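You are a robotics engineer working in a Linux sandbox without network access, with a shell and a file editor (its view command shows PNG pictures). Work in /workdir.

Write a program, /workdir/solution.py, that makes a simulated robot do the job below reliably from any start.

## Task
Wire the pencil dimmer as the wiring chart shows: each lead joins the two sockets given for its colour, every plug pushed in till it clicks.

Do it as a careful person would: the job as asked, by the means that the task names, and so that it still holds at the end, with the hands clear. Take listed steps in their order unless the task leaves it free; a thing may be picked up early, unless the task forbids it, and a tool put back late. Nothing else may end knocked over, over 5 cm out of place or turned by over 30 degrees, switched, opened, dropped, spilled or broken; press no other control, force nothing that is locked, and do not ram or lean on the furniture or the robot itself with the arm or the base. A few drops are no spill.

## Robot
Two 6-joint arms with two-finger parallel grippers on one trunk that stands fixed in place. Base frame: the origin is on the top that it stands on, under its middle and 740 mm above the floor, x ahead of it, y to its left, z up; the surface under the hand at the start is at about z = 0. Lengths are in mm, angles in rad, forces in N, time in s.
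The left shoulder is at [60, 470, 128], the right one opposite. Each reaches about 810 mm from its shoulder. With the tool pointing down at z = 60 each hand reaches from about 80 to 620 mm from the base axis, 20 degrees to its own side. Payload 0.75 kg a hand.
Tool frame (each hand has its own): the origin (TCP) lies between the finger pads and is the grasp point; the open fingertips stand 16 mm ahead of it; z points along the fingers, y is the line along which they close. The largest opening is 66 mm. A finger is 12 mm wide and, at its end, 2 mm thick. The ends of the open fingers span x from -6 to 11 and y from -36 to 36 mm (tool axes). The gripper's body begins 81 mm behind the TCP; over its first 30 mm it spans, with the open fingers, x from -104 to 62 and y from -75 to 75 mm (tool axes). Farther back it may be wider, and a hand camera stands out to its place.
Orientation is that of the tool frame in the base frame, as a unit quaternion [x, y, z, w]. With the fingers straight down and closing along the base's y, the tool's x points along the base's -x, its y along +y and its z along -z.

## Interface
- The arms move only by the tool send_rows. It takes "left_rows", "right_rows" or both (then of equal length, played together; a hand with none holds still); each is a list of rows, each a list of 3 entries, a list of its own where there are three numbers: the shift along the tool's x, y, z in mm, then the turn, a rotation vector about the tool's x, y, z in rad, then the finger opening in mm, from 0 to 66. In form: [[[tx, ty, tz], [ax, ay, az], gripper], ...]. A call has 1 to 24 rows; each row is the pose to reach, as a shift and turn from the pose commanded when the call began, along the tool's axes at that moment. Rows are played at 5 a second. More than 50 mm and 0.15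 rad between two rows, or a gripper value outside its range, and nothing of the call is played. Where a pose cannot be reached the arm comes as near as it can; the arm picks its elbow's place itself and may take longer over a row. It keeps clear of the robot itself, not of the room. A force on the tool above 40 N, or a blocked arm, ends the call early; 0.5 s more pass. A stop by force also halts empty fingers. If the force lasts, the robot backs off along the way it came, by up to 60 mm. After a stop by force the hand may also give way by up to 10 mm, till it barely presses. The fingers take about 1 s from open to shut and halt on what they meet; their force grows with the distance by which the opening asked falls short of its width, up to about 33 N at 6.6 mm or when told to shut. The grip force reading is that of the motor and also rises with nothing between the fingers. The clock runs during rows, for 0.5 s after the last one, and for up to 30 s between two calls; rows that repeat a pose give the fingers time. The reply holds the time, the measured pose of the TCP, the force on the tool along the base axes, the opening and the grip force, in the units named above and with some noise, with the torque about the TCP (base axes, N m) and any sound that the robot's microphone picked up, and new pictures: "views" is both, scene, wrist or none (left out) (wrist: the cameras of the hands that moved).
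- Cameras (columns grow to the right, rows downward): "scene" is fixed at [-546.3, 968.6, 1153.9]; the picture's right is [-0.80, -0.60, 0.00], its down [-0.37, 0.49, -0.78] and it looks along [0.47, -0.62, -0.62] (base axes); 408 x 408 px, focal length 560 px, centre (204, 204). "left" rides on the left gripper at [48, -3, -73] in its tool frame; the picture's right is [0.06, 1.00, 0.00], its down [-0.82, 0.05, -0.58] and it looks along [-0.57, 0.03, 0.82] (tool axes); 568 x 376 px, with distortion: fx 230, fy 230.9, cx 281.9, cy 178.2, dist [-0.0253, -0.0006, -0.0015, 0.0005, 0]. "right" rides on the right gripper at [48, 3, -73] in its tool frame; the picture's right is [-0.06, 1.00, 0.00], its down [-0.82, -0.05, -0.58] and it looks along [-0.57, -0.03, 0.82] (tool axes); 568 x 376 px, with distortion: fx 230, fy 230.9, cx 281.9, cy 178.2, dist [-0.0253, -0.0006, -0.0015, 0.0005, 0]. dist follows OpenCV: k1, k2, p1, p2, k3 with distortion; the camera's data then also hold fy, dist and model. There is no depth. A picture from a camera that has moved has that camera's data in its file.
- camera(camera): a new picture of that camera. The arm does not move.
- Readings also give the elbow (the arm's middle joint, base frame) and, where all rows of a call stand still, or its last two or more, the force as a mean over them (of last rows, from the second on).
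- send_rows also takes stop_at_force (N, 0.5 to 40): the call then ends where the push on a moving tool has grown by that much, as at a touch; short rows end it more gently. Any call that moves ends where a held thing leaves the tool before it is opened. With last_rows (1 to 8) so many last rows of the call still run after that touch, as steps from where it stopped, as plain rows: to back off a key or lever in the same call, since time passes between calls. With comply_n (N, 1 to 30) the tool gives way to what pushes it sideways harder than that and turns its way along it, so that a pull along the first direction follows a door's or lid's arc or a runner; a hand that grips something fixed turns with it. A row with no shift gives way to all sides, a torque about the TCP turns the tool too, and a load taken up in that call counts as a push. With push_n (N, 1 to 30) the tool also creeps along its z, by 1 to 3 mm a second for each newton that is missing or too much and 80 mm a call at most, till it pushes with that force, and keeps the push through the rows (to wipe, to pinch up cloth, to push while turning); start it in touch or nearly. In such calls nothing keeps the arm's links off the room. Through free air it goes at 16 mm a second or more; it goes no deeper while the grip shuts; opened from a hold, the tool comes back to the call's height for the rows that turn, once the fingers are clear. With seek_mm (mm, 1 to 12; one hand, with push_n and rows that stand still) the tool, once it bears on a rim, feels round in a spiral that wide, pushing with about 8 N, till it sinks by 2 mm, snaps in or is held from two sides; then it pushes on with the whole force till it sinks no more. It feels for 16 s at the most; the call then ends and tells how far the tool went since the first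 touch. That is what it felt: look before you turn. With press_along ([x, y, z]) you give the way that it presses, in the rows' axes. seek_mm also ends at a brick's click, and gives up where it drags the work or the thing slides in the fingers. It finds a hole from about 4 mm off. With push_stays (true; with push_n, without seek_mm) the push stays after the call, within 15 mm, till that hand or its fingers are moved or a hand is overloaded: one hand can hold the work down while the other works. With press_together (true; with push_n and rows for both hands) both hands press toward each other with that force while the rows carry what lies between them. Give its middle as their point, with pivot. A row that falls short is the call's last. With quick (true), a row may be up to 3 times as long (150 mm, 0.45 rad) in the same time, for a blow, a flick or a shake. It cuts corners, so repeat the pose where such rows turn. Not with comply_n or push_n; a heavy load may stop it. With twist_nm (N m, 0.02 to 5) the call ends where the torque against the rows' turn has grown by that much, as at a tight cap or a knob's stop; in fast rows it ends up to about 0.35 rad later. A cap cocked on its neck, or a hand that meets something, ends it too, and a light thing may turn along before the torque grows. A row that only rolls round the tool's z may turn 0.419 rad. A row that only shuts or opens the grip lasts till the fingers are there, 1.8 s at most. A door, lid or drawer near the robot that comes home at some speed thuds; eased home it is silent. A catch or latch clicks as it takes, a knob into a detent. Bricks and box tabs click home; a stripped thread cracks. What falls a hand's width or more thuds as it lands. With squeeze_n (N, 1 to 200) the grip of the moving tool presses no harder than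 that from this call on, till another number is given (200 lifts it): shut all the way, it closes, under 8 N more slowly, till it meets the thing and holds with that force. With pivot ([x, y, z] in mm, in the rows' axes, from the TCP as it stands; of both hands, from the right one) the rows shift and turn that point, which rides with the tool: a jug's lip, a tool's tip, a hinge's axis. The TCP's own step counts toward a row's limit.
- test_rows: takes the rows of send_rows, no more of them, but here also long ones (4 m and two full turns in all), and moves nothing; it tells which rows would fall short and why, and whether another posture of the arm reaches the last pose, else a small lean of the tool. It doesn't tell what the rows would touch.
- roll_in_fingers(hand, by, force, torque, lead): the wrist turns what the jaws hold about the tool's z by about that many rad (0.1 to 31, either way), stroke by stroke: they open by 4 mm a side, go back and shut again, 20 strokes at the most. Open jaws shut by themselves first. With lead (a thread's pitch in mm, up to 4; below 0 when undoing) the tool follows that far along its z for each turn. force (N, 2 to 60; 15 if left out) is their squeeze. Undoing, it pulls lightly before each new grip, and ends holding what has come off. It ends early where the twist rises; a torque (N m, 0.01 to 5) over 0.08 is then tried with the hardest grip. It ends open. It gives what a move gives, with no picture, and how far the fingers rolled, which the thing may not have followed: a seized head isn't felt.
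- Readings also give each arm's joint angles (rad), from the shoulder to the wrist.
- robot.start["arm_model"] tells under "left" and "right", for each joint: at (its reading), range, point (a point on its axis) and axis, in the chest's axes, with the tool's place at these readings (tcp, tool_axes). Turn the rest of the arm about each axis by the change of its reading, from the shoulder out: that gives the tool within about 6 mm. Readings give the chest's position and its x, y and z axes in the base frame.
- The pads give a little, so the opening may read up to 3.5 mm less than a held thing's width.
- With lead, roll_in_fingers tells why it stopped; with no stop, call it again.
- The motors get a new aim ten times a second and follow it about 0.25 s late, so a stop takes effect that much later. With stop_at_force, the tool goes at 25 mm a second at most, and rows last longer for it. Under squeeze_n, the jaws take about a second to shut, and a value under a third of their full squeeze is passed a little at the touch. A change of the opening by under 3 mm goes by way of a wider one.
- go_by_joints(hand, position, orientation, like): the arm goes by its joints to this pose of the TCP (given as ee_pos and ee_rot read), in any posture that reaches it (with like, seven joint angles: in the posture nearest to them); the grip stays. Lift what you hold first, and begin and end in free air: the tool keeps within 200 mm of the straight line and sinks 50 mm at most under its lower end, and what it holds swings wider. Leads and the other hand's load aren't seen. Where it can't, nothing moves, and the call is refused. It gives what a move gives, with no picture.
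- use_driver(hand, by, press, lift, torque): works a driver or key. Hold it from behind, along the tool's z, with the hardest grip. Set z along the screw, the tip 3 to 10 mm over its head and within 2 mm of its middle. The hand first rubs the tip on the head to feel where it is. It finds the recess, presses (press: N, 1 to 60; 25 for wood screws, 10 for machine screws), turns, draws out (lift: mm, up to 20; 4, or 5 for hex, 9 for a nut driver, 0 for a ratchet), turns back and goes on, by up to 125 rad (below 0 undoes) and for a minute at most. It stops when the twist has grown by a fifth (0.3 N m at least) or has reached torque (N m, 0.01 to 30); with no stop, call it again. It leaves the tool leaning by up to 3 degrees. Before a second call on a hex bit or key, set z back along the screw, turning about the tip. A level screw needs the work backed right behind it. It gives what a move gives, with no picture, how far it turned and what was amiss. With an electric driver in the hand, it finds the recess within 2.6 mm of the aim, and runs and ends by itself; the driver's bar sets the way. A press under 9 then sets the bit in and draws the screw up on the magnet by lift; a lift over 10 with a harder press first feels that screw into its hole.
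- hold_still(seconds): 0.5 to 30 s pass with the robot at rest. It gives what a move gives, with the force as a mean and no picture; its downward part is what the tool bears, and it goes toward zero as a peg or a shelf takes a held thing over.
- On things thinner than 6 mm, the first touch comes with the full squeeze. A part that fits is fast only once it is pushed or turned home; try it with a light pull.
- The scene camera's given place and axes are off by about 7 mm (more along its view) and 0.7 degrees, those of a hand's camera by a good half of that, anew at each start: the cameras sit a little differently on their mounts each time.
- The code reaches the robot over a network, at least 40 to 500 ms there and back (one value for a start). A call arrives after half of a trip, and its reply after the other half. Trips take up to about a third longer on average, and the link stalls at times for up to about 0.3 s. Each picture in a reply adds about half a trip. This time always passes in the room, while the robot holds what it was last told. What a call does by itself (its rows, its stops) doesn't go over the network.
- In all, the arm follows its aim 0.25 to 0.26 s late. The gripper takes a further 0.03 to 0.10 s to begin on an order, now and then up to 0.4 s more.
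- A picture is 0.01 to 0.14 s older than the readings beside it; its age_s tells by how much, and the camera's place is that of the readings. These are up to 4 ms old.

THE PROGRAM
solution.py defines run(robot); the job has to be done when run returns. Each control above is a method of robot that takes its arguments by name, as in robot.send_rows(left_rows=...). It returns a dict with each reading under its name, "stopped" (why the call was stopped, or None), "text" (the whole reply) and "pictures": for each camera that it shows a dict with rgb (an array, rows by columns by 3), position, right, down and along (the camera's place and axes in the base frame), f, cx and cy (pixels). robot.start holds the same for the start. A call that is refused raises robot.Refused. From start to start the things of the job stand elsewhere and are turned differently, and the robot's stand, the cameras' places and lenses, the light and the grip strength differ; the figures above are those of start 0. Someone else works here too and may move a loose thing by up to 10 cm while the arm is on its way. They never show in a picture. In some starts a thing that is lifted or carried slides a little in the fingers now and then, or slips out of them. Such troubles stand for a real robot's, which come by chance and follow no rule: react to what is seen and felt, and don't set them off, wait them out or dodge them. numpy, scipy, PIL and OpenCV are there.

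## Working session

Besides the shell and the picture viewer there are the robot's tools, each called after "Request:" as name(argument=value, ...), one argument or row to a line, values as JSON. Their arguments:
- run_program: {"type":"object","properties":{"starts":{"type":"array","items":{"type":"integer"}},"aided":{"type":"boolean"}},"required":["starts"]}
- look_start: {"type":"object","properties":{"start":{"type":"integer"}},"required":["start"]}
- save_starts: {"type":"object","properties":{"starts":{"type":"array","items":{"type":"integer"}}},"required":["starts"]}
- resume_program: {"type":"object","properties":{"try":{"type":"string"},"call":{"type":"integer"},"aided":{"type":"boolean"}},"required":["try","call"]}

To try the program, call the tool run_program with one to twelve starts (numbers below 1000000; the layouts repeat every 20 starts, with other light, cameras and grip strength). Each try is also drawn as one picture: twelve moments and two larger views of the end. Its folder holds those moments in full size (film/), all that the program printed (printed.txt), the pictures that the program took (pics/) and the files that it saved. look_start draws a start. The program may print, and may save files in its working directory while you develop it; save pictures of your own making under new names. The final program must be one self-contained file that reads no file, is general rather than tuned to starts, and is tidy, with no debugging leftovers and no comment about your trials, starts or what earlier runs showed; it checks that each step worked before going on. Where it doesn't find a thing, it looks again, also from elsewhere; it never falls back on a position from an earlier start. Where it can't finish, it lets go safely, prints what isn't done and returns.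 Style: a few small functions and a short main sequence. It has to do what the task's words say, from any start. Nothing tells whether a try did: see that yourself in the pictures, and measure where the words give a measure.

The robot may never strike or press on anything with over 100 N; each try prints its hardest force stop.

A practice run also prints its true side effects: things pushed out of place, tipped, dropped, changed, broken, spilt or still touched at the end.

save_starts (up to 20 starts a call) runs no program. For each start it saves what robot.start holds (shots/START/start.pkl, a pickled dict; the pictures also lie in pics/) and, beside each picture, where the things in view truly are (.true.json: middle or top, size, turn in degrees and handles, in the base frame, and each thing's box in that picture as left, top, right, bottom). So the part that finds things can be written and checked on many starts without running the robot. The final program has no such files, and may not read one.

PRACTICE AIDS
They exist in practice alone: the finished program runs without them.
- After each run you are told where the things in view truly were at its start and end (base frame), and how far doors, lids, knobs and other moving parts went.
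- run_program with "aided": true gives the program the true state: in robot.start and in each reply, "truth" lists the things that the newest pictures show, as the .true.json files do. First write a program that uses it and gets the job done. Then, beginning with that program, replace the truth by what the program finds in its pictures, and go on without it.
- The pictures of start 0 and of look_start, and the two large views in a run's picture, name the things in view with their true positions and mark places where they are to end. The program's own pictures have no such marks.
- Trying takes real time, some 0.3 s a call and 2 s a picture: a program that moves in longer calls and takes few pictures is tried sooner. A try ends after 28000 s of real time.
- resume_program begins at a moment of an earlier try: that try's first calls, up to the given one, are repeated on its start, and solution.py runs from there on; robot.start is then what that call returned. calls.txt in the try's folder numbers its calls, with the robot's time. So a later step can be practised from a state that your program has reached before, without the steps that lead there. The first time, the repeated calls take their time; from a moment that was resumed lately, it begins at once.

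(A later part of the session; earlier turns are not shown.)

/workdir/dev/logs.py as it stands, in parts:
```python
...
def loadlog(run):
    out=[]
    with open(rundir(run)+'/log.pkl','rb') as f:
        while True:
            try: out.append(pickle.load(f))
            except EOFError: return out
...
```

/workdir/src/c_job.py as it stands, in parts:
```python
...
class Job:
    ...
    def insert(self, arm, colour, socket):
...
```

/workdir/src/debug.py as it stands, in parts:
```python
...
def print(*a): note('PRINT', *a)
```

```bash
cd /workdir; for s in 0 2 7; do grep -E "FIND.*black" runs/014_start$s/notes.txt | cut -c1-100 | head -9; echo; done; sed -n '/^350 /,/^362 /p' runs/014_start13/notes.txt | cut -c1-150; sed -n '/^103 /,/^115 /p;/^146 /,/^151 /p' runs/014_start6/notes.txt | cut -c1-400
```

```text
  FIND [47, 49, 51] black 0.68 [ 85.4 -93.2  10.2] [95 23 19] 
  FIND [47, 49, 51] black 0.65 [  65.  -100.8    9.4] [ 8 92 39] 
  FIND [121, 123] black 0.61 [  64.3 -100.1    7.3] [ 8 96 28] err [-28.3   0.7 141.8] ang [-12.3 -1
  FIND [149, 151, 153] black 0.63 [  54.8 -103.8   20. ] [15 97 21] err [-42.9  -9.9 138.1] ang [ -2
  FIND [149, 151, 153] black 0.58 [  74.7 -101.5   -7.5] [15 99 -7] err [ -9.3  -5.5 140.4] ang [ 8.
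  FIND [157, 159] black 0.62 [  63.9 -104.5   13.1] [ -2  99 -10] 
  FIND [185, 187, 189] black 0.64 [  62.7 -102.9    8.9] [-17  96 -21] err [-29.4  -8.  139. ] ang [
  FIND [185, 187, 189] black 0.63 [  63.4 -103.1    7.8] [ -7  94 -32] err [-28.1  -7.7 138.8] ang [
  FIND [193, 195] black 0.61 [  63.7 -104.5   13.5] [  8 100  -6] 

  FIND [50, 52, 54] black 0.70 [ 86.6 -95.9   7.6] [100  -3   6] 
  FIND [50, 52, 54] black 0.60 [81.1 91.9 10. ] [ 83 -44  35] 
  FIND [124, 126] black 0.62 [ 64.2 -99.8   6.8] [ 7 96 27] 
  FIND [152, 154, 156] black 0.64 [176.6 -77.2  12.9] [-87 -10 -48] err [ 46.3 -93.5 164.3] ang [-14
  FIND [152, 154, 156] black 0.64 [181.5 -76.1   9.2] [-77 -11 -63] err [ 52.3 -94.5 165.4] ang [-4.
  FIND [160, 162] black 0.64 [184.8 -77.1  24.5] [ 41 -12  90] err [ -46.5 -106.1  164.4] ang [-52.6
  FIND [188, 190, 192] black 0.62 [  52.  -103.6   20.1] [-30  95  -2] err [-44.9  -8.  137.9] ang [
  FIND [188, 190, 192] black 0.56 [ 85.4 -97.8 -15.4] [-37  93  -2] err [  3.8  -7.9 143.7] ang [-13
  FIND [196, 198] black 0.60 [  63.3 -105.1   14.2] [ -1 100 -10] 

  FIND [50, 52, 54] black 0.71 [ 85.5 -94.8   8.7] [100  -2   6] 
  FIND [50, 52, 54] black 0.62 [84.6 95.1  7.6] [ 77 -46  44] 
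  FIND [131, 133] black 0.39 [ 69.1 100.1   8.9] [ 16 -94  31] 
  FIND [159, 161, 163] black 0.65 [  52.2 -103.6   23. ] [17 95 27] 
  FIND [159, 161, 163] black 0.65 [  51.9 -103.6   23.2] [16 95 28] 
  FIND [167, 169] black 0.63 [  63.8 -104.7   14. ] [  0 100   4] 
  FIND [195, 197, 199] black 0.66 [ 123.2 -241.8  -23.8] [-7 99 13] 
  FIND [195, 197, 199] black 0.64 [  61.2 -101.1    9.5] [-42  91  -2] 
  FIND [203, 205] black 0.87 [ 119.5 -240.5  -18.9] [  1 100  -2] 

350 step.pick_up.look_at LOOK R moved [-0.   0.5  0. ]
  FIND [348, 350] yellow 0.82 [-119.2 -240.9  -18.2] [  1 100  -1] err [-0.   0.3  1. ] ang [ 0.9 -0.4]
351 pick_up.go_near.go R 437.4 [-121.  -244.6  125. ] lag [ 11  -7 -16  -5   1  21] F [ 3  3 -6] w 27.8
352 step.pick_up.go R 438.6 [-116.7 -242.5   29. ] lag [  4   1   6 -12  -9  18] F [2 0 6] w 27.8
353 _step.step.pick_up LOOK R moved [ 0.2  1.  -0.1]
  FIND [353] yellow 0.94 [-119.3 -241.5  -14.3] [ -2  99 -13] err [-3.7  0.5  0.4] ang [7.3 0.8]
354 step.pick_up.nudge R 439.6 [-116.6 -243.1    3.9] lag [  1   8  10  -6 -12   3] F [ 2 -3  6] w 27.8
355 step.pick_up.nudge R 440.4 [-118.1 -242.6   -2.8] lag [  3  36  16  13 -33 -33] F [ 3 -1  7] w 27.8 right hand out of reach, approached as far as 
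356 step.pick_up.nudge R 441.2 [-117.8 -242.1   -3. ] lag [ -5  74  27  40 -58 -84] F [ 2 -4  6] w 27.8 right hand out of reach, approached as far as 
357 step.pick_up.nudge R 441.9 [-118.3 -242.1   -3.3] lag [  -7   91   28   51  -67 -103] F [ 3 -3  7] w 27.8 right hand out of reach, approached as f
358 pick_up.shut.grip R 443.1 [-118.4 -242.1   -3.8] lag [ -7  90  25  48 -63 -98] F [ 2 -3  7] w 0.0
SETBACK the fingers have missed the plug
PRINT yellow the fingers have missed the plug
359 wire.recover.grip L 443.9 [-77.8 393.9 170.3] lag [ 1 -3 14  4 -7  8] F [ 2 -2  0] w 65.9
360 wire.recover.grip R 445.9 [-118.3 -242.6   -3.5] lag [ -2  90  26  50 -67 -91] F [-1  3  2] w 28.0
361 wire.recover.park L 446.8 [-77.9 394.1 170.3] lag [ 0 -2 13  4 -8  8] F [ 2 -2  0] w 65.9
362 rise.go_near.go R 448.3 [-119.8 -242.7  144.6] lag [ 14  12  38  -5 -56 -20] F [ 1  3 -8] w 28.0
103 insert.go_near.go L 161.5 [-12.3  58.3 120.2] lag [ -1 -28 -11 -18  -1  12] F [ 1 -1 -8] w 27.7
STEP orange [2] [None, (52, array([ 4.4,  0. , -3.2]))]
104 step.insert.move_both R 164.8 [ 37.8 -89.  118.7] lag [  4  15   8 -32  -6  33] F [1 1 6] w 11.3
104 step.insert.move_both L 164.8 [ 20.2  40.9 127.6] lag [  4 -26 -10 -10  -7  10] F [  4 -11  -2] w 27.7
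105 step.insert.go R 166.4 [ 39.  -85.9  62.2] lag [ -4  11  12 -35  -7  27] F [1 0 4] w 11.3
106 _step.step.insert LOOK R moved [-0.4  0.3 -1.4]
  FIND [106] orange 1.12 [ 35.1 -87.3  59.6] [  -2   -1 -100] err [ 1.3 -0.1  0.4] ang [-1.  -0.1]
107 insert.enter.nudge R 170.1 [  -4.9 -136.5    3.3] lag [0 0 0 0 0 0] F [1 2 2] w 10.9 stopped in row 11 (right hand): the force on the tool passed its limit at 41 N (the readings are from after the stop); the commanded pose is now the measured one
SETBACK stopped in row 11 (right hand): the force on the tool passed its limit at 41 N (the readings are from after the stop); the commanded pose is now the measured one
PRINT orange stopped in row 11 (right hand): the force on the tool passed its limit at 41 N (the readings are from after the stop); the commanded pose is now the measured one
108 wire.recover.grip L 171.1 [ 20.8  40.6 132. ] lag [  4 -22  -7 -13  -6  10] F [-1  3 -2] w 27.7
109 wire.recover.park L 174.1 [-76.  441.9 162.2] lag [ 19 -24   1 -10   3  14] F [ 8 -8  4] w 65.9
110 rise.go_near.go R 175.8 [  -7.3 -137.2  119.2] lag [  0 -16 -16  -4   8   6] F [  2   0 -10] w 10.9
STEP orange [2] [None, (54, array([ 3.4, -0.1, -2.3]))]
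111 step.insert.move_both R 178.8 [ 34.  -85.4 118. ] lag [-1 11  8 12 -7 -7] F [1 1 7] w 10.9
111 step.insert.move_both L 178.8 [ 21.5  43.6 137. ] lag [  1 -11  -7 -11 -19  13] F [-8 17 -2] w 65.9
112 step.insert.go R 180.3 [ 37.6 -86.8  60.8] lag [ 6  9  9  8 -4  2] F [2 0 4] w 10.9
113 _step.step.insert LOOK R moved [-0.  -1.5 -1.3]
  FIND [113] orange 0.55 [ 37.6 -86.1  66. ] [ 37 -11 -92] err [14.9 -0.9 -2. ] ang [ 6.6 21.3]
STEP orange [2] [None, (47, array([-6.3,  1.2, -2.3]))]
114 step.let_go.grip R 182.2 [ 37.8 -88.1  59.4] lag [  5   8   9  19   2 -14] F [1 0 3] w 28.1
115 let_go.go_near.go R 183.5 [  10.3 -134.1   98.7] lag [  7 -25  14 -13  -3  19] F [12  7 -1] w 28.1
146 take.shut.grip R 229.7 [-102.2  106.8   92.4] lag [ 11 -22 -13  11  -2   6] F [ 0 -3 -6] w 11.3
STEP orange [] [(50, array([ 1.4, -0. , -3.1])), (52, array([ 3.3,  0. , -1.6]))]
147 insert.move_both.go L 231.5 [-110.9  267.   229.5] lag [  8 -35   9  -1 -12   2] F [  2 -13   6] w 10.9
148 step.insert.move_both L 234.6 [-75.3 191.9 222.5] lag [0 0 0 0 0 0] F [  4 -15   2] w 0.0 heard: thud stopped in row 12 (left hand): the held thing left the tool; the commanded pose is now the measured one
148 step.insert.move_both R 234.6 [ 31.3 -82.9  66.5] lag [0 0 0 0 0 0] F [-1 -4  6] w 10.9 heard: thud stopped in row 12 (left hand): the held thing left the tool; the commanded pose is now the measured one
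SETBACK stopped in row 12 (left hand): the held thing left the tool; the commanded pose is now the measured one
PRINT orange stopped in row 12 (left hand): the held thing left the tool; the commanded pose is now the measured one
149 wire.recover.grip L 236.0 [-76.4 193.8 222.1] lag [ 1  6 -7  3 -1 -5] F [  3 -16   4] w 28.1
150 wire.recover.park L 238.7 [-74.3 447.  169.9] lag [-15   9  -1  10   9 -24] F [ 8 -9  4] w 65.9
151 rise.go_near.go R 239.9 [ 29.4 -81.7 116.9] lag [ -8 -32 -22  33  -1 -29] F [  2  -3 -10] w 10.9
```

```bash
cd /workdir; python3 dev/logs.py 14:0 4 .7 27-52
```

```text
12
```

View /workdir/tmp/v.png

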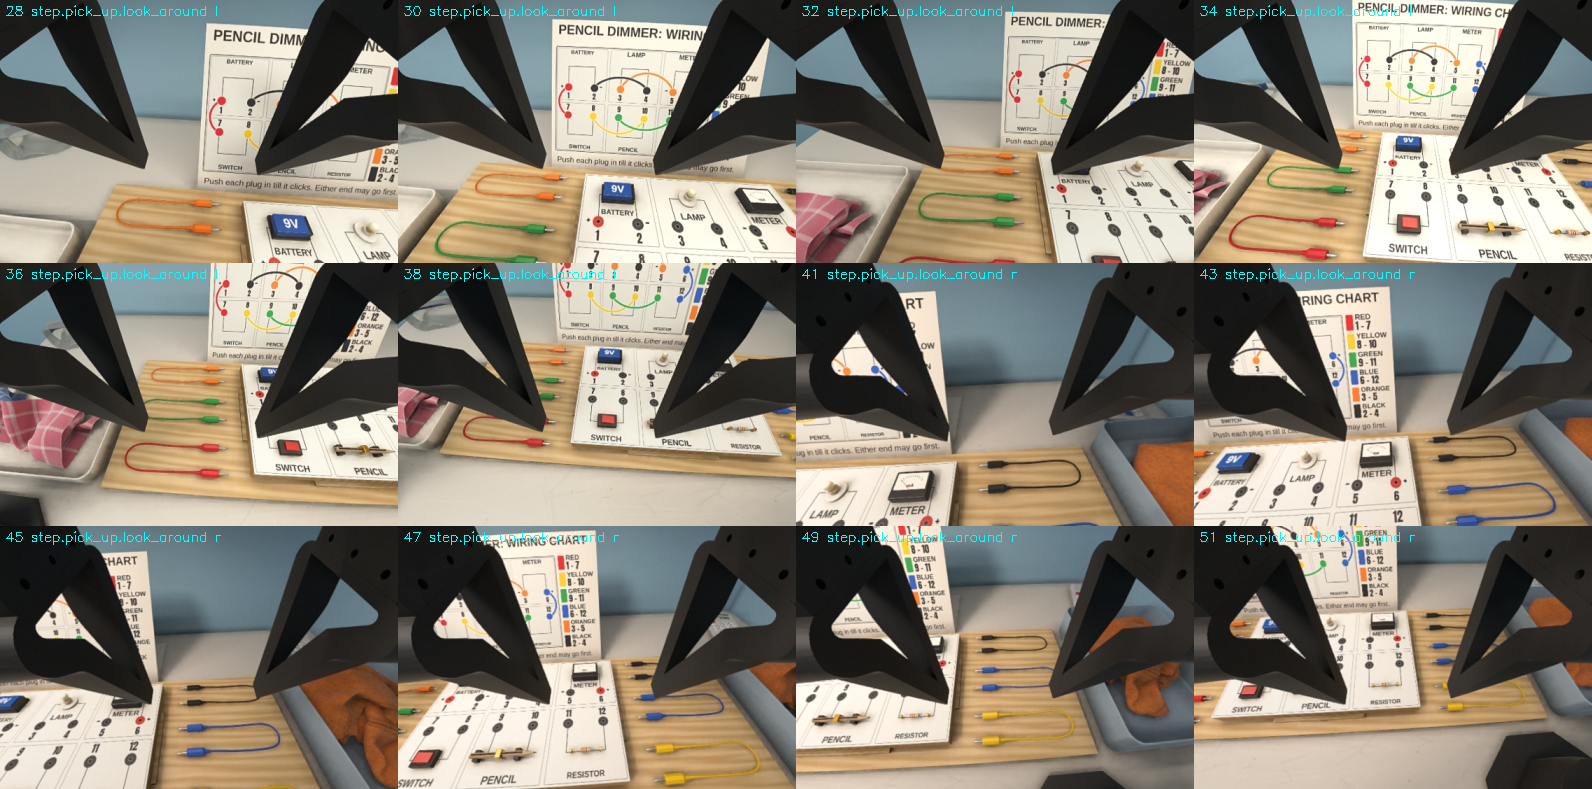

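```bash
cd /workdir; grep -E "^355 " runs/014_start13/notes.txt | cut -c100-600; python3 - <<'E'
import sys; sys.path.insert(0,'dev')
from logs import *
np.set_printoptions(precision=2,suppress=True)
for e in loadlog('14:13'):
    if e['n'] in (352,354,355,357): print(e['n'],e['state']['right']['q'],e['state']['right']['aim'],e['r']['right_joint angles'])
E
sed -n '/^85 /,/^147 /p' runs/014_start5/notes.txt | grep -vE "nudge" | cut -c1-130 | sed 's/lag \[[^]]*\]//;s/insert.enter.//'; sed -n '/^407 /,/^470 /p' runs/014_start7/notes.txt | grep -vE "nudge" | cut -c1-130| sed 's/lag \[[^]]*\]//;s/insert.enter.//'
```

```text
27.8 right hand out of reach, approached as far as the arm can: row 1 (row 1: the arm would meet the robot's body; short by 6.0 mm and 0.0 rad)
352 [-0.07 -0.39  2.72  0.85  1.09  0.95] [-0.07 -0.39  2.72  0.83  1.08  0.97] [-0.075, -0.393, 0.0, 2.719, 0.848, 1.089, 0.951]
354 [-0.07 -0.29  2.76  0.91  1.    0.84] [-0.07 -0.28  2.77  0.9   0.99  0.84] [-0.073, -0.29, 0.0, 2.756, 0.909, 0.998, 0.84]
355 [-0.07 -0.26  2.77  0.93  0.97  0.81] [-0.07 -0.23  2.78  0.94  0.94  0.77] [-0.07, -0.262, 0.0, 2.768, 0.93, 0.976, 0.805]
357 [-0.07 -0.26  2.77  0.93  0.97  0.81] [-0.07 -0.17  2.8   0.98  0.9   0.7 ] [-0.068, -0.26, 0.0, 2.77, 0.935, 0.97, 0.803]
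85 step.insert.move_both L 113.0 [ 31.   30.  113.7]  F [-5 13  0] w 10.9
85 step.insert.move_both R 113.0 [ 23.5 -97.7 146.7]  F [10 11  0] w 11.5
86 step.insert.go L 114.0 [33.6 27.  62.9]  F [ 0 -2  6] w 10.9
87 _step.step.insert LOOK L moved [-1.4 -1.  -0.2]
  FIND [87] orange 1.17 [32.6 25.9 55.6] [-16   7 -98] err [ 2.9 -0.1  0.4] ang [-9.9  0.7]
92 press L 121.0 [31.9 31.7 32.9]  F [-4  2  4] w 11.1
93 press L 121.8 [32.7 31.4 32.9]  F [-3  2  8] w 11.1
94 press L 122.6 [33.5 31.  32.8]  F [-3  4 14] w 11.1
99 press L 126.8 [31.5 31.8 32.9]  F [-1 -1  6] w 10.9
100 press L 127.5 [32.1 31.5 33. ]  F [-1  1  8] w 10.9
101 press L 128.3 [32.6 30.5 32.4]  F [-2 -1 13] w 11.1
106 press L 132.4 [31.9 31.9 32.4]  F [ 0 -1  7] w 10.9
107 press L 133.2 [32.3 31.8 32.3]  F [-1  0 12] w 10.9
108 press L 134.0 [33.  30.9 32.5]  F [-1  0 12] w 11.1
113 press L 138.1 [32.5 32.4 32.3]  F [-1  0  6] w 10.9
114 press L 138.9 [32.9 32.4 32.5]  F [-2  1 11] w 10.9
115 press L 139.6 [33.5 31.6 32.1]  F [-4  3 11] w 10.9
120 press L 143.9 [32.5 32.  32. ]  F [ 0 -1  5] w 10.9
121 press L 144.7 [32.5 32.1 32. ]  F [-2  2  8] w 10.9
122 press L 145.4 [33.1 31.4 32. ]  F [-1  0 12] w 10.9
127 press L 149.6 [31.9 32.4 32. ]  F [ 0 -4  3] w 10.9
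128 press L 150.6 [32.5 32.1 32. ]  F [ 0 -1 10] w 10.9
129 press L 151.5 [33.2 31.  31.7]  F [-1  0 10] w 10.9
134 press L 155.7 [31.8 32.  31.9]  F [ 1 -3  4] w 10.9
135 press L 156.4 [32.1 31.9 31.9]  F [-3  3 10] w 10.9
136 press L 157.4 [32.5 30.7 31.4]  F [-3  0 10] w 10.9
141 press L 161.6 [32.7 33.4 31.6]  F [-3  1  5] w 10.9
142 press L 162.5 [33.2 32.9 31.6]  F [-4  3 10] w 10.9
143 press L 163.5 [33.6 32.  31.3]  F [-2  4 10] w 10.9
SETBACK the pin does not find the hole
PRINT orange the pin does not find the hole
144 rise.go_near.go L 165.1 [ 32.1  31.8 110. ]  F [ 0 -1 -6] w 10.9
STEP orange [] [(58, array([5. , 0.1, 5.2])), (52, array([ 5.6,  0. , -1.9]))]
145 step.insert.move_both L 165.9 [ 32.7  30.5 112.1]  F [ 4 -6  0] w 10.9
145 step.insert.move_both R 165.9 [  21.9 -100.9  149.2]  F [ 2  2 -1] w 11.5
146 step.insert.go L 167.2 [31.1 29.7 67. ]  F [0 1 2] w 10.9
147 _step.step.insert LOOK L moved [ 1.   1.  -0.9]
407 step.insert.move_both L 512.3 [-33.   31.5 115.2]  F [-3 24 -5] w 10.9
407 step.insert.move_both R 512.3 [-40.  -97.2 148.7]  F [ 7 10  2] w 11.4
408 step.insert.go L 513.3 [-32.3  28.3  63.8]  F [ 0 -4  5] w 10.9
409 _step.step.insert LOOK L moved [ 0.4 -0.3 -1.2]
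  FIND [409] green 1.15 [-30.8  27.9  60.2] [  -1   -1 -100] err [ 2.2 -0.5  0.8] ang [-0.8  0.8]
415 press L 522.8 [-31.7  30.5  26.2]  F [ 2 -2  5] w 10.9
416 press L 523.8 [-31.7  30.1  25.5]  F [-2  3  9] w 10.9
417 press L 524.8 [-31.6  29.6  25.2]  F [-1  3 10] w 10.9
422 press L 528.9 [-30.9  31.1  26.5]  F [ 2 -1  6] w 10.9
423 press L 529.9 [-31.1  31.2  25.3]  F [-2  3  7] w 10.9
424 press L 530.7 [-31.2  30.7  25.1]  F [ 2  0 13] w 10.9
429 press L 534.9 [-32.6  31.9  26.6]  F [ 2 -2  5] w 10.9
430 press L 535.7 [-32.4  31.7  24.9]  F [2 0 9] w 10.9
431 press L 536.5 [-32.6  31.3  25. ]  F [ 3 -2 12] w 10.9
436 press L 540.9 [-30.6  33.5  26. ]  F [ 2 -1  6] w 10.9
437 press L 541.7 [-30.8  32.6  24.9]  F [ 1  0 10] w 10.9
438 press L 542.5 [-30.6  32.1  24.6]  F [ 2  0 12] w 10.9
443 press L 546.9 [-31.6  34.3  26.2]  F [ 3 -3  5] w 10.9
444 press L 547.7 [-31.8  33.   24.7]  F [0 0 8] w 10.9
445 press L 548.4 [-31.7  32.8  24.6]  F [ 2 -1 11] w 10.9
450 press L 552.5 [-32.7  30.1  25.7]  F [ 3 -2  5] w 10.9
451 press L 553.3 [-33.2  29.4  24.8]  F [ 1  2 10] w 10.9
452 press L 554.1 [-33.1  28.8  24.7]  F [ 2 -1 12] w 10.9
457 press L 558.2 [-32.4  34.5  26.2]  F [ 2 -2  6] w 10.9
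458 press L 559.2 [-32.6  34.4  24.6]  F [ 2 -1  9] w 10.9
459 press L 560.1 [-32.3  33.7  24. ]  F [-1  2  9] w 10.9
464 press L 564.3 [-30.9  28.   26.1]  F [ 2 -2  5] w 10.9
465 press L 565.1 [-31.   27.5  24.2]  F [1 0 8] w 10.9
466 press L 565.9 [-30.9  27.2  24.2]  F [ 2  0 11] w 10.9
SETBACK the pin does not find the hole
PRINT green the pin does not find the hole
467 rise.go_near.go L 567.3 [-33.1  28.4 109.5]  F [ 0  0 -8] w 10.9
STEP green [1, 2, 3, 4] [(49, array([ 1. , -0.1,  2.4])), (52, array([ 5.7, -0. , -2.5]))]
468 step.insert.move_both L 568.1 [-33.6  30.2 104.2]  F [  7 -14   1] w 10.9
468 step.insert.move_both R 568.1 [-41.9 -99.8 148.9]  F [ 1  2 -1] w 11.4
469 step.insert.go L 569.1 [-32.9  29.4  64.5]  F [ 1 -2  6] w 10.9
470 _step.step.insert LOOK L moved [ 1.2  0.6 -1. ]
```

```bash
cd /workdir; sed -n '/^88 /,/^113 /p' runs/014_start5/notes.txt | cut -c1-130 | sed 's/insert.enter.//'; grep -A1 -E "^147 " runs/014_start5/notes.txt;  grep -A2 -E "^470 " runs/014_start7/notes.txt; sed -n '/^229 /,/^265 /p' runs/014_start13/notes.txt | cut -c1-130 | sed 's/lag \[[^]]*\]//;s/insert.enter.//'; python3 dev/ev.py 14:0,14:2,14:5,14:6,14:7,14:13 insert
```

```text
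88 nudge L 117.8 [31.7 32.2 44.1] lag [  5 -18   9 -33   2  30] F [ 7 -8 -5] w 11.1
89 nudge L 118.6 [32.  32.4 40.4] lag [  2  10   6 -12   7   7] F [ 0 -1  4] w 11.1
90 nudge L 119.4 [32.8 32.3 36.5] lag [ -1   8   9 -16  11  12] F [ 0 -2  5] w 11.1
91 nudge L 120.2 [31.6 32.  34.4] lag [  1  10   4  14   9 -17] F [ 1 -2  4] w 11.1
92 press L 121.0 [31.9 31.7 32.9] lag [ 2 15  5 -3  5  3] F [-4  2  4] w 11.1
93 press L 121.8 [32.7 31.4 32.9] lag [ 0 25  9 -7 -1  8] F [-3  2  8] w 11.1
94 press L 122.6 [33.5 31.  32.8] lag [-1 32 12 -6 -1 13] F [-3  4 14] w 11.1
95 nudge L 123.5 [31.6 31.1 41. ] lag [ -3 -31  -7   4  -5  -2] F [ 2  1 -7] w 10.9
96 nudge L 124.3 [31.5 31.7 40.7] lag [  1 -18   9 -13   9  12] F [ 6 -9 -2] w 10.9
97 nudge L 125.2 [31.3 32.2 38.4] lag [ 3 10  6 -5 10  5] F [ 0 -2  4] w 10.9
98 nudge L 126.0 [30.6 31.7 35.5] lag [ 3 10  1  2  6 -3] F [-2  0  5] w 10.9
99 press L 126.8 [31.5 31.8 32.9] lag [  3  14   9 -23   6  19] F [-1 -1  6] w 10.9
100 press L 127.5 [32.1 31.5 33. ] lag [  2  26  12 -16   2  13] F [-1  1  8] w 10.9
101 press L 128.3 [32.6 30.5 32.4] lag [  2  30  12  17  -2 -15] F [-2 -1 13] w 11.1
102 nudge L 129.4 [32.  31.6 41.4] lag [ -4 -30  -3 -25  -6  23] F [ 1  0 -7] w 10.9
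103 nudge L 130.1 [31.2 31.5 41.1] lag [ -2 -17  12 -41   7  35] F [ 6 -9 -3] w 10.9
104 nudge L 130.9 [30.8 32.9 37.9] lag [  2  11   7 -20   8  14] F [ 0 -2  4] w 10.9
105 nudge L 131.7 [31.9 32.7 34.8] lag [ 1 10 -2 -7 10  5] F [-4  5  4] w 10.9
106 press L 132.4 [31.9 31.9 32.4] lag [  0  12  11 -33   1  29] F [ 0 -1  7] w 10.9
107 press L 133.2 [32.3 31.8 32.3] lag [ 1 24 11 -5 -1  7] F [-1  0 12] w 10.9
108 press L 134.0 [33.  30.9 32.5] lag [ 1 30 14  3 -3  0] F [-1  0 12] w 11.1
109 nudge L 135.0 [31.4 31.7 40.8] lag [ -4 -31  -5  -9  -7  10] F [ 2 -1 -6] w 10.9
110 nudge L 135.8 [30.6 32.2 40.1] lag [ -1 -17   7  -6   4   4] F [ 6 -8 -3] w 10.9
111 nudge L 136.5 [30.6 32.2 38.8] lag [ 2 11  4 -5  4  3] F [ 0 -1  2] w 10.9
112 nudge L 137.3 [30.4 32.6 34.5] lag [ -2  10  -4 -21  -7  15] F [-3  6  5] w 10.9
113 press L 138.1 [32.5 32.4 32.3] lag [ 2 13  8 -5  5  0] F [-1  0  6] w 10.9
147 _step.step.insert LOOK L moved [ 1.   1.  -0.9]
  FIND [147] orange 1.27 [31.6 33.5 61.3] [ -2  10 -99] err [ 1.6  0.1 -0.5] ang [3.3 0.3]
470 _step.step.insert LOOK L moved [ 1.2  0.6 -1. ]
  FIND [470] green 1.13 [-32.2  33.4  63.3] [ -2  32 -95] err [0.3 0.2 0.6] ang [3.8 1.5]
STEP green [1, 2, 3, 4] [(68, array([ 2.3, -0.2, -2.5])), (52, array([ 5.7, -0. , -2.5]))]
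229 step.insert.go L 293.9 [-31.1  30.7  62.8]  F [ 0 -3  5] w 10.9
230 _step.step.insert LOOK L moved [ 0.2 -0.3 -1.2]
  FIND [230] green 1.09 [-30.3  30.4  58.4] [  -5   -1 -100] err [1.6 0.7 0.6] ang [-3.1  0.5]
231 nudge L 297.3 [-61.5  32.9  22.5]  F [ 16 -11  20] w 11.0
232 nudge L 300.3 [-30.2  31.4  32.8]  F [ 10 -14  -4] w 10.9
233 nudge L 301.1 [-29.9  31.2  32.7]  F [ 7 -9 -2] w 10.9
234 nudge L 302.0 [-31.3  30.7  32.3]  F [ 4 -6 -2] w 10.9
235 nudge L 302.8 [-30.8  31.1  31.6]  F [-1  1  3] w 10.9
236 press L 303.6 [-29.1  30.7  24.7]  F [ 1 -2  5] w 10.9
237 press L 304.5 [-28.4  30.6  21. ]  F [1 0 8] w 10.9
238 press L 305.3 [-28.4  30.5  21. ]  F [-1  3 10] w 10.9
239 insert.push_home.press L 306.1 [-28.3  28.8  19.2]  F [-2  3 14] w 10.9
240 insert.push_home.press L 306.9 [-28.3  28.5  17.7]  F [ 3 -8 17] w 10.9
241 insert.push_home.press L 307.7 [-28.6  28.6  16.7]  F [ 0 -5 16] w 10.9
242 insert.push_home.press L 308.6 [-29.   29.4  13.8]  F [ 0 -9 18] w 10.9
243 step.insert.push_home L 309.6 [-29.1  30.   12.7]  F [ 1 -3 -2] w 10.9
244 insert.push_home.grip L 310.6 [-29.   30.1  12.7]  F [ 0 -3 -2] w 17.9
245 insert.push_home.grip L 311.6 [-29.2  30.2  12.7]  F [-2  1  0] w 10.9
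246 insert.push_home.press L 312.4 [-28.5  30.8  12.3]  F [ 2 -8 13] w 10.9
247 insert.push_home.press L 313.1 [-28.3  31.2  11.8]  F [ 2 -8 16] w 10.9
248 insert.push_home.press L 313.9 [-28.5  31.7  10.7]  F [  3 -10  19] w 10.9
249 step.insert.push_home L 314.9 [-28.3  31.9   9.7]  F [-1  3  1] w 10.9
250 insert.push_home.grip L 316.1 [-28.3  31.8   9.9]  F [-2  3  0] w 17.9
251 insert.push_home.grip L 317.5 [-28.2  31.5  10.2]  F [-2  3  1] w 11.5
252 insert.push_home.press L 318.3 [-28.6  32.7   5.3]  F [-1  0 11] w 11.2
253 insert.push_home.press L 319.1 [-28.5  32.7   5.3]  F [-3  0 14] w 10.9
254 insert.push_home.press L 319.9 [-28.6  32.8   5.3]  F [ 1 -4 18] w 10.9
255 insert.push_home.press L 320.7 [-28.6  33.2   5.3]  F [-1 -5 20] w 10.9
256 step.insert.push_home L 321.9 [-27.4  33.2   6.4]  F [ 2 -4  0] w 10.9
257 insert.push_home.grip L 322.9 [-28.1  33.8   5.6]  F [-1  0 -1] w 17.8
258 insert.push_home.grip L 324.1 [-27.3  33.9   5.4]  F [ 1 -2  0] w 0.0
259 push_home.pull_out.press L 324.9 [-26.5  36.8   7.9]  F [ 1 -4 -8] w 0.0
260 push_home.pull_out.press L 325.7 [-24.2  34.8  19.3]  F [ 1 -3 -6] w 0.0
261 push_home.pull_out.press L 326.5 [-22.7  32.1  27.3]  F [ 1 -2 -6] w 0.0
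SETBACK the plug does not click
PRINT green the plug does not click
262 wire.recover.grip L 327.7 [-22.2  31.5  29.4]  F [ 2 -4 -6] w 28.0
263 rise.go_near.go L 328.9 [-21.8  31.7 114.8]  F [-1  0 -8] w 28.0
264 wire.recover.park L 332.7 [-77.5 390.  167.5]  F [ 6 -8  4] w 65.9
STEP green [1, 2, 3, 4] [None, (52, array([ 5.6,  0. , -1.9]))]
265 step.hang.park L 333.5 [-77.5 391.  167.5]  F [ 7 -8  3] w 65.9
14:0 [87] orange 1.28 [ 1.1 -0.2  0.8 -1.1  1.1  0.6  0.3] tilt 1 prior [0.  0.5 0.7 0.3] old 1.28
14:0 [103] orange 1.11 [-0.2  0.5  0.6 -0.6  1.7 -0.5  1.2] tilt 1 prior [0.9 1.  0.1 1. ] old 1.11
14:2 [90] orange 1.28 [ 0.8 -0.7  1.1 -0.6  0.   0.5 -0.7] tilt 5 prior [-1.3  0.1  5.6  1.2] old 1.28
14:2 [106] orange 1.05 [ 1.2 -0.3  1.3 -0.8  0.2  0.8 -0.2] tilt 0 prior [-0.6  0.3  0.9 -0.2] old 1.05
14:5 [87] orange 1.17 [ 2.9 -0.1  0.4 -9.9  0.7 -1.5  0.2] tilt 3 prior [-0.2 -3.8  0.4  0. ] old 1.17
14:5 [147] orange 1.27 [ 1.6  0.1 -0.5  3.3  0.3  3.1  0.2] tilt 8 prior [ 6.4  1.   9.2 10.5] old 1.27
14:5 [170] orange 1.17 [ 2.7 -1.6  0.3 -0.7 -1.3  2.4 -2.1] tilt 1 prior [ 1.5 -0.4  2.3  2.5] old 1.17
14:5 [186] orange 1.13 [ 1.9  0.2  0.8 -2.9  0.   0.6  0.3] tilt 2 prior [ 1.6 -0.1  1.2  2.1] old 1.13
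14:6 [90] orange 1.31 [0.3 0.5 0.7 1.3 1.5 0.9 1.2] tilt 5 prior [0.7 0.4 6.7 3.6] old 1.31
14:6 [106] orange 1.12 [ 1.3 -0.1  0.4 -1.  -0.1  0.8 -0.1] tilt 1 prior [-0.1  0.7  0.9  0.3] old 1.12
14:6 [113] orange 0.55 [14.9 -0.9 -2.   6.6 21.3 17.7  8.5] tilt 88 prior [9.2 5.9 0.5 9.4] old 0.55
14:6 [173] orange 1.30 [-0.   0.2  0.6 -1.7  0.8 -0.8  0.5] tilt 1 prior [ 0.8 -0.1  0.8  1.2] old 1.30
14:6 [191] orange 1.16 [ 2.4 -0.7  0.6  1.5  0.2  3.  -0.6] tilt 2 prior [ 0.3 -1.1  0.8  0.6] old 1.16
14:7 [90] orange 1.22 [ 1.7 -0.4  0.7 -2.4  0.5  0.7 -0.2] tilt 1 prior [-1.2  0.5  0.8 -0.9] old 1.22
14:7 [106] orange 1.11 [-0.3 -0.2  0.8 -2.9  0.1 -1.6 -0.1] tilt 0 prior [0.9 1.4 0.9 1.3] old 1.11
14:7 [295] black 0.63 vs old [ 0.  0.  0. -0.  0.  0.  0.]
14:7 [318] black 1.29 vs old [ 0.  0.  0.  0. -0. -0. -0.]
14:7 [333] black 1.40 vs old [ 0.  0.  0.  0. -0. -0. -0.]
14:7 [409] green 1.15 [ 2.2 -0.5  0.8 -0.8  0.8  1.9 -0.1] tilt 1 prior [1.  1.  0.3 1.2] old 1.15
14:7 [470] green 1.13 [0.3 0.2 0.6 3.8 1.5 2.  0.9] tilt 23 prior [ 5.4  0.9 22.6 15.3] old 1.13
14:7 [494] green 1.04 [ 2.2 -0.1  1.1 -2.2  0.6  1.2  0.1] tilt 1 prior [0.4 0.9 0.5 0.6] old 1.04
14:7 [510] green 1.09 [-0.1  0.   0.3 -0.4  0.3 -0.2  0.2] tilt 0 prior [ 1.5 -0.1  1.1  1.9] old 1.09
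14:13 [90] orange 1.19 [ 2.   0.2  1.7 -5.   0.8 -0.1  0.6] tilt 1 prior [-0.6  1.1  0.7 -0.3] old 1.19
14:13 [108] orange 1.14 [-0.5  0.1  0.7  0.6  0.1 -0.2  0.2] tilt 1 prior [1.4 0.6 1.1 1.9] old 1.14
14:13 [157] black 1.30 vs old [0. 0. 0. 0. 0. 0. 0.]
14:13 [180] black 1.21 [-1.   0.6 -0.2 -2.3 -0.2 -2.1  0.5] tilt 1 prior [1.4 0.5 0.7 1.7] old 1.21
14:13 [230] green 1.09 [ 1.6  0.7  0.6 -3.1  0.5  0.3  0.9] tilt 1 prior [0.5 0.1 0.4 0.7] old 1.09
14:13 [287] green 1.16 [ 2.1  0.2  1.  -2.   0.3  1.2  0.3] tilt 0 prior [1.3 0.7 0.5 1.5] old 1.16
14:13 [303] green 1.10 [-0.   0.2  0.2  0.7 -0.4  0.3  0. ] tilt 1 prior [1.3 0.5 1.1 1.8] old 1.10
median [ 1.3  0.   0.6 -0.8  0.3  0.6  0.2] mad [1.5 0.3 0.3 2.3 0.6 1.2 0.5]
```

View /workdir/tmp/v.png

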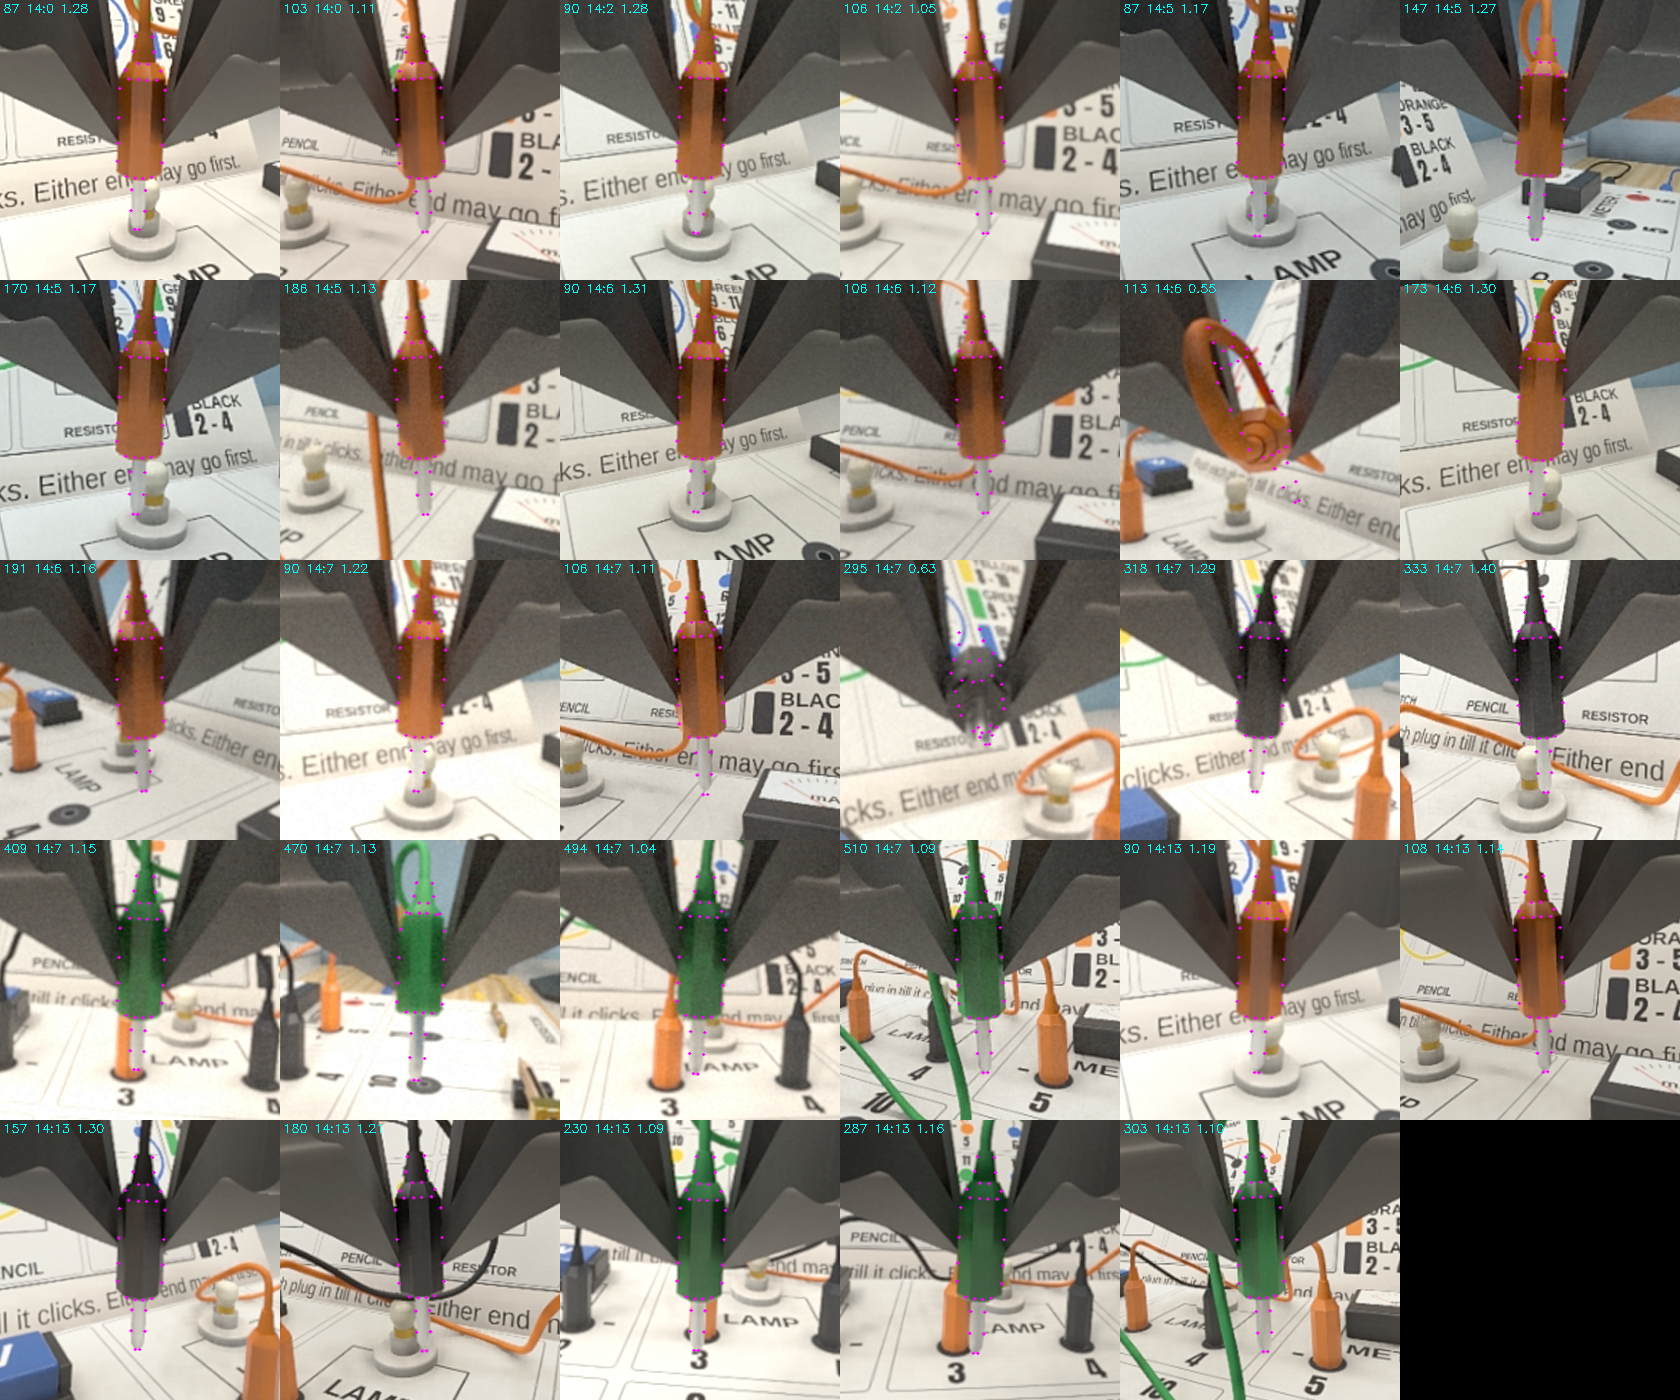

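```bash
cd /workdir; sed -n '/^206 /,/^296 /p' runs/014_start7/notes.txt | grep -E "FIND|STEP|shut|let_go|move_both" | cut -c1-110| sed 's/lag \[[^]]*\]//'; python3 dev/logs.py 14:7 4 .7 208 220-226 240-250 288
```

```text
  FIND [208] black 0.91 [ 119.7 -242.2  -21.5] [  1  99 -15] 
213 pick_up.shut.grip R 260.0 [ 119.  -242.3  -20. ]  F [-7 -2  3] w 10.9
STEP black [2, 4] [None, (90, array([ 1.8,  0. , -1.1]))]
  FIND [221, 223] black 0.75 [-69.3 124.8  80.6] [  -2   -1 -100] 
  FIND [223, 225] black 0.78 [-69.  122.5  80.6] [  -4    1 -100] err [ 1.5 -1.3  1.4] ang [-2.3  1. ]
  FIND [223, 225, 227] black 0.81 [-69.4 122.6  81.3] [  -4   -1 -100] err [ 0.9 -1.3  0.7] ang [-1.   2.2]
231 take.shut.grip L 287.2 [-65.7 118.4  84.7]  F [-4 10  2] w 11.2
STEP black [2, 4] [(52, array([ 6.2, -0. , -2.2])), (90, array([ 1.8,  0. , -1.1]))]
232 let_go.move_both.go R 288.8 [-112.2  -33.9  237.9]  F [ 1 11  7] w 10.9
233 step.let_go.move_both L 290.2 [-108.7  177.   182.1]  F [ 1 -4 -6] w 11.2
233 step.let_go.move_both R 290.2 [-111.     6.7  196.7]  F [-2  2  6] w 10.9
234 step.let_go.move_both L 292.2 [-112.4   96.3  331. ]  F [ -1  15 -12] w 11.2
234 step.let_go.move_both R 292.2 [-98.1  43.  131.7]  F [0 4 5] w 10.9
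235 step.let_go.grip R 293.6 [-98.7  43.5 131.3]  F [0 0 2] w 27.8
236 let_go.go_near.go R 294.7 [-139.3   -2.9  157.5]  F [ 2 13  0] w 27.8
STEP black [2, 4] [(52, array([ 6.2, -0. , -2.2])), None]
  FIND [241, 243] black 0.50 [-73.6  71.8 131.9] [-29 -50 -82] 
  FIND [243, 245] black 0.72 [-79.4  38.7 152.9] [-28  27 -92] 
  FIND [245, 247] black 0.37 [-146.6  182.5  109.8] [ 98 -15 -14] 
  FIND [247, 249] black 0.47 [-157.8  124.9  118. ] [-45  37 -81] 
  FIND [249, 251] black 0.46 [-79.6  24.9 125.9] [ 86 -36 -36] 
  FIND [251, 253] black 0.53 [ 88.5 101.5   2.2] [ 64 -60  47] 
STEP black [2, 4] [(52, array([ 6.2, -0. , -2.2])), None]
  FIND [260, 262] black 0.57 [-31.4  53.9  60.3] [-23 -81 -54] 
  FIND [262, 264] black 0.50 [-46.8  29.3  97.6] [ -4 -24 -97] 
  FIND [264, 266] black 0.49 [-123.1  112.2  101.9] [-56 -80 -23] 
  FIND [266, 268] black 0.44 [-108.2   68.7  114.9] [-25 -96  14] 
  FIND [268, 270] black 0.25 [-107.5   33.    76.5] [  -5   -7 -100] 
  FIND [270, 272] black 0.33 [-143.5  134.7  119.8] [ 56 -82 -11] 
STEP black [2, 4] [(52, array([ 6.2, -0. , -2.2])), None]
  FIND [279, 281] black 0.40 [-123.4   83.6  147.1] [ -6  34 -94] 
  FIND [281, 283] black 0.57 [-108.7   73.3   60.9] [ 10   9 -99] 
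  FIND [283, 285] black 0.75 [-110.5   71.8   58. ] [  -6   -4 -100] 
  FIND [283, 285, 287] black 0.87 [-110.5   71.9   58.1] [  -6   -2 -100] 
291 take.shut.grip R 373.7 [-106.8   75.9   60.5]  F [ -3 -12   1] w 11.2
STEP black [2, 4] [(52, array([ 6.2, -0. , -2.2])), (52, array([ 5.4,  0. , -2.5]))]
292 insert.move_both.go L 375.3 [-112.7  220.   239.1]  F [  1 -11   6] w 10.9
293 step.insert.move_both L 377.9 [ 34.   90.6 116.6]  F [-6 13  0] w 10.9
293 step.insert.move_both R 377.9 [ 22.7 -38.3 145.9]  F [10 11  0] w 10.9
  FIND [295] black 0.63 [46.9 75.8 64.9] [ 49 -58 -65] 
STEP black [2, 4] [(4, array([-6.9, -1.6, 11. ])), (52, array([ 5.4,  0. , -2.5]))]
296 step.let_go.move_both L 381.3 [-108.8  175.2  186.1]  F [  4 -12  -1] w 10.9
9
```

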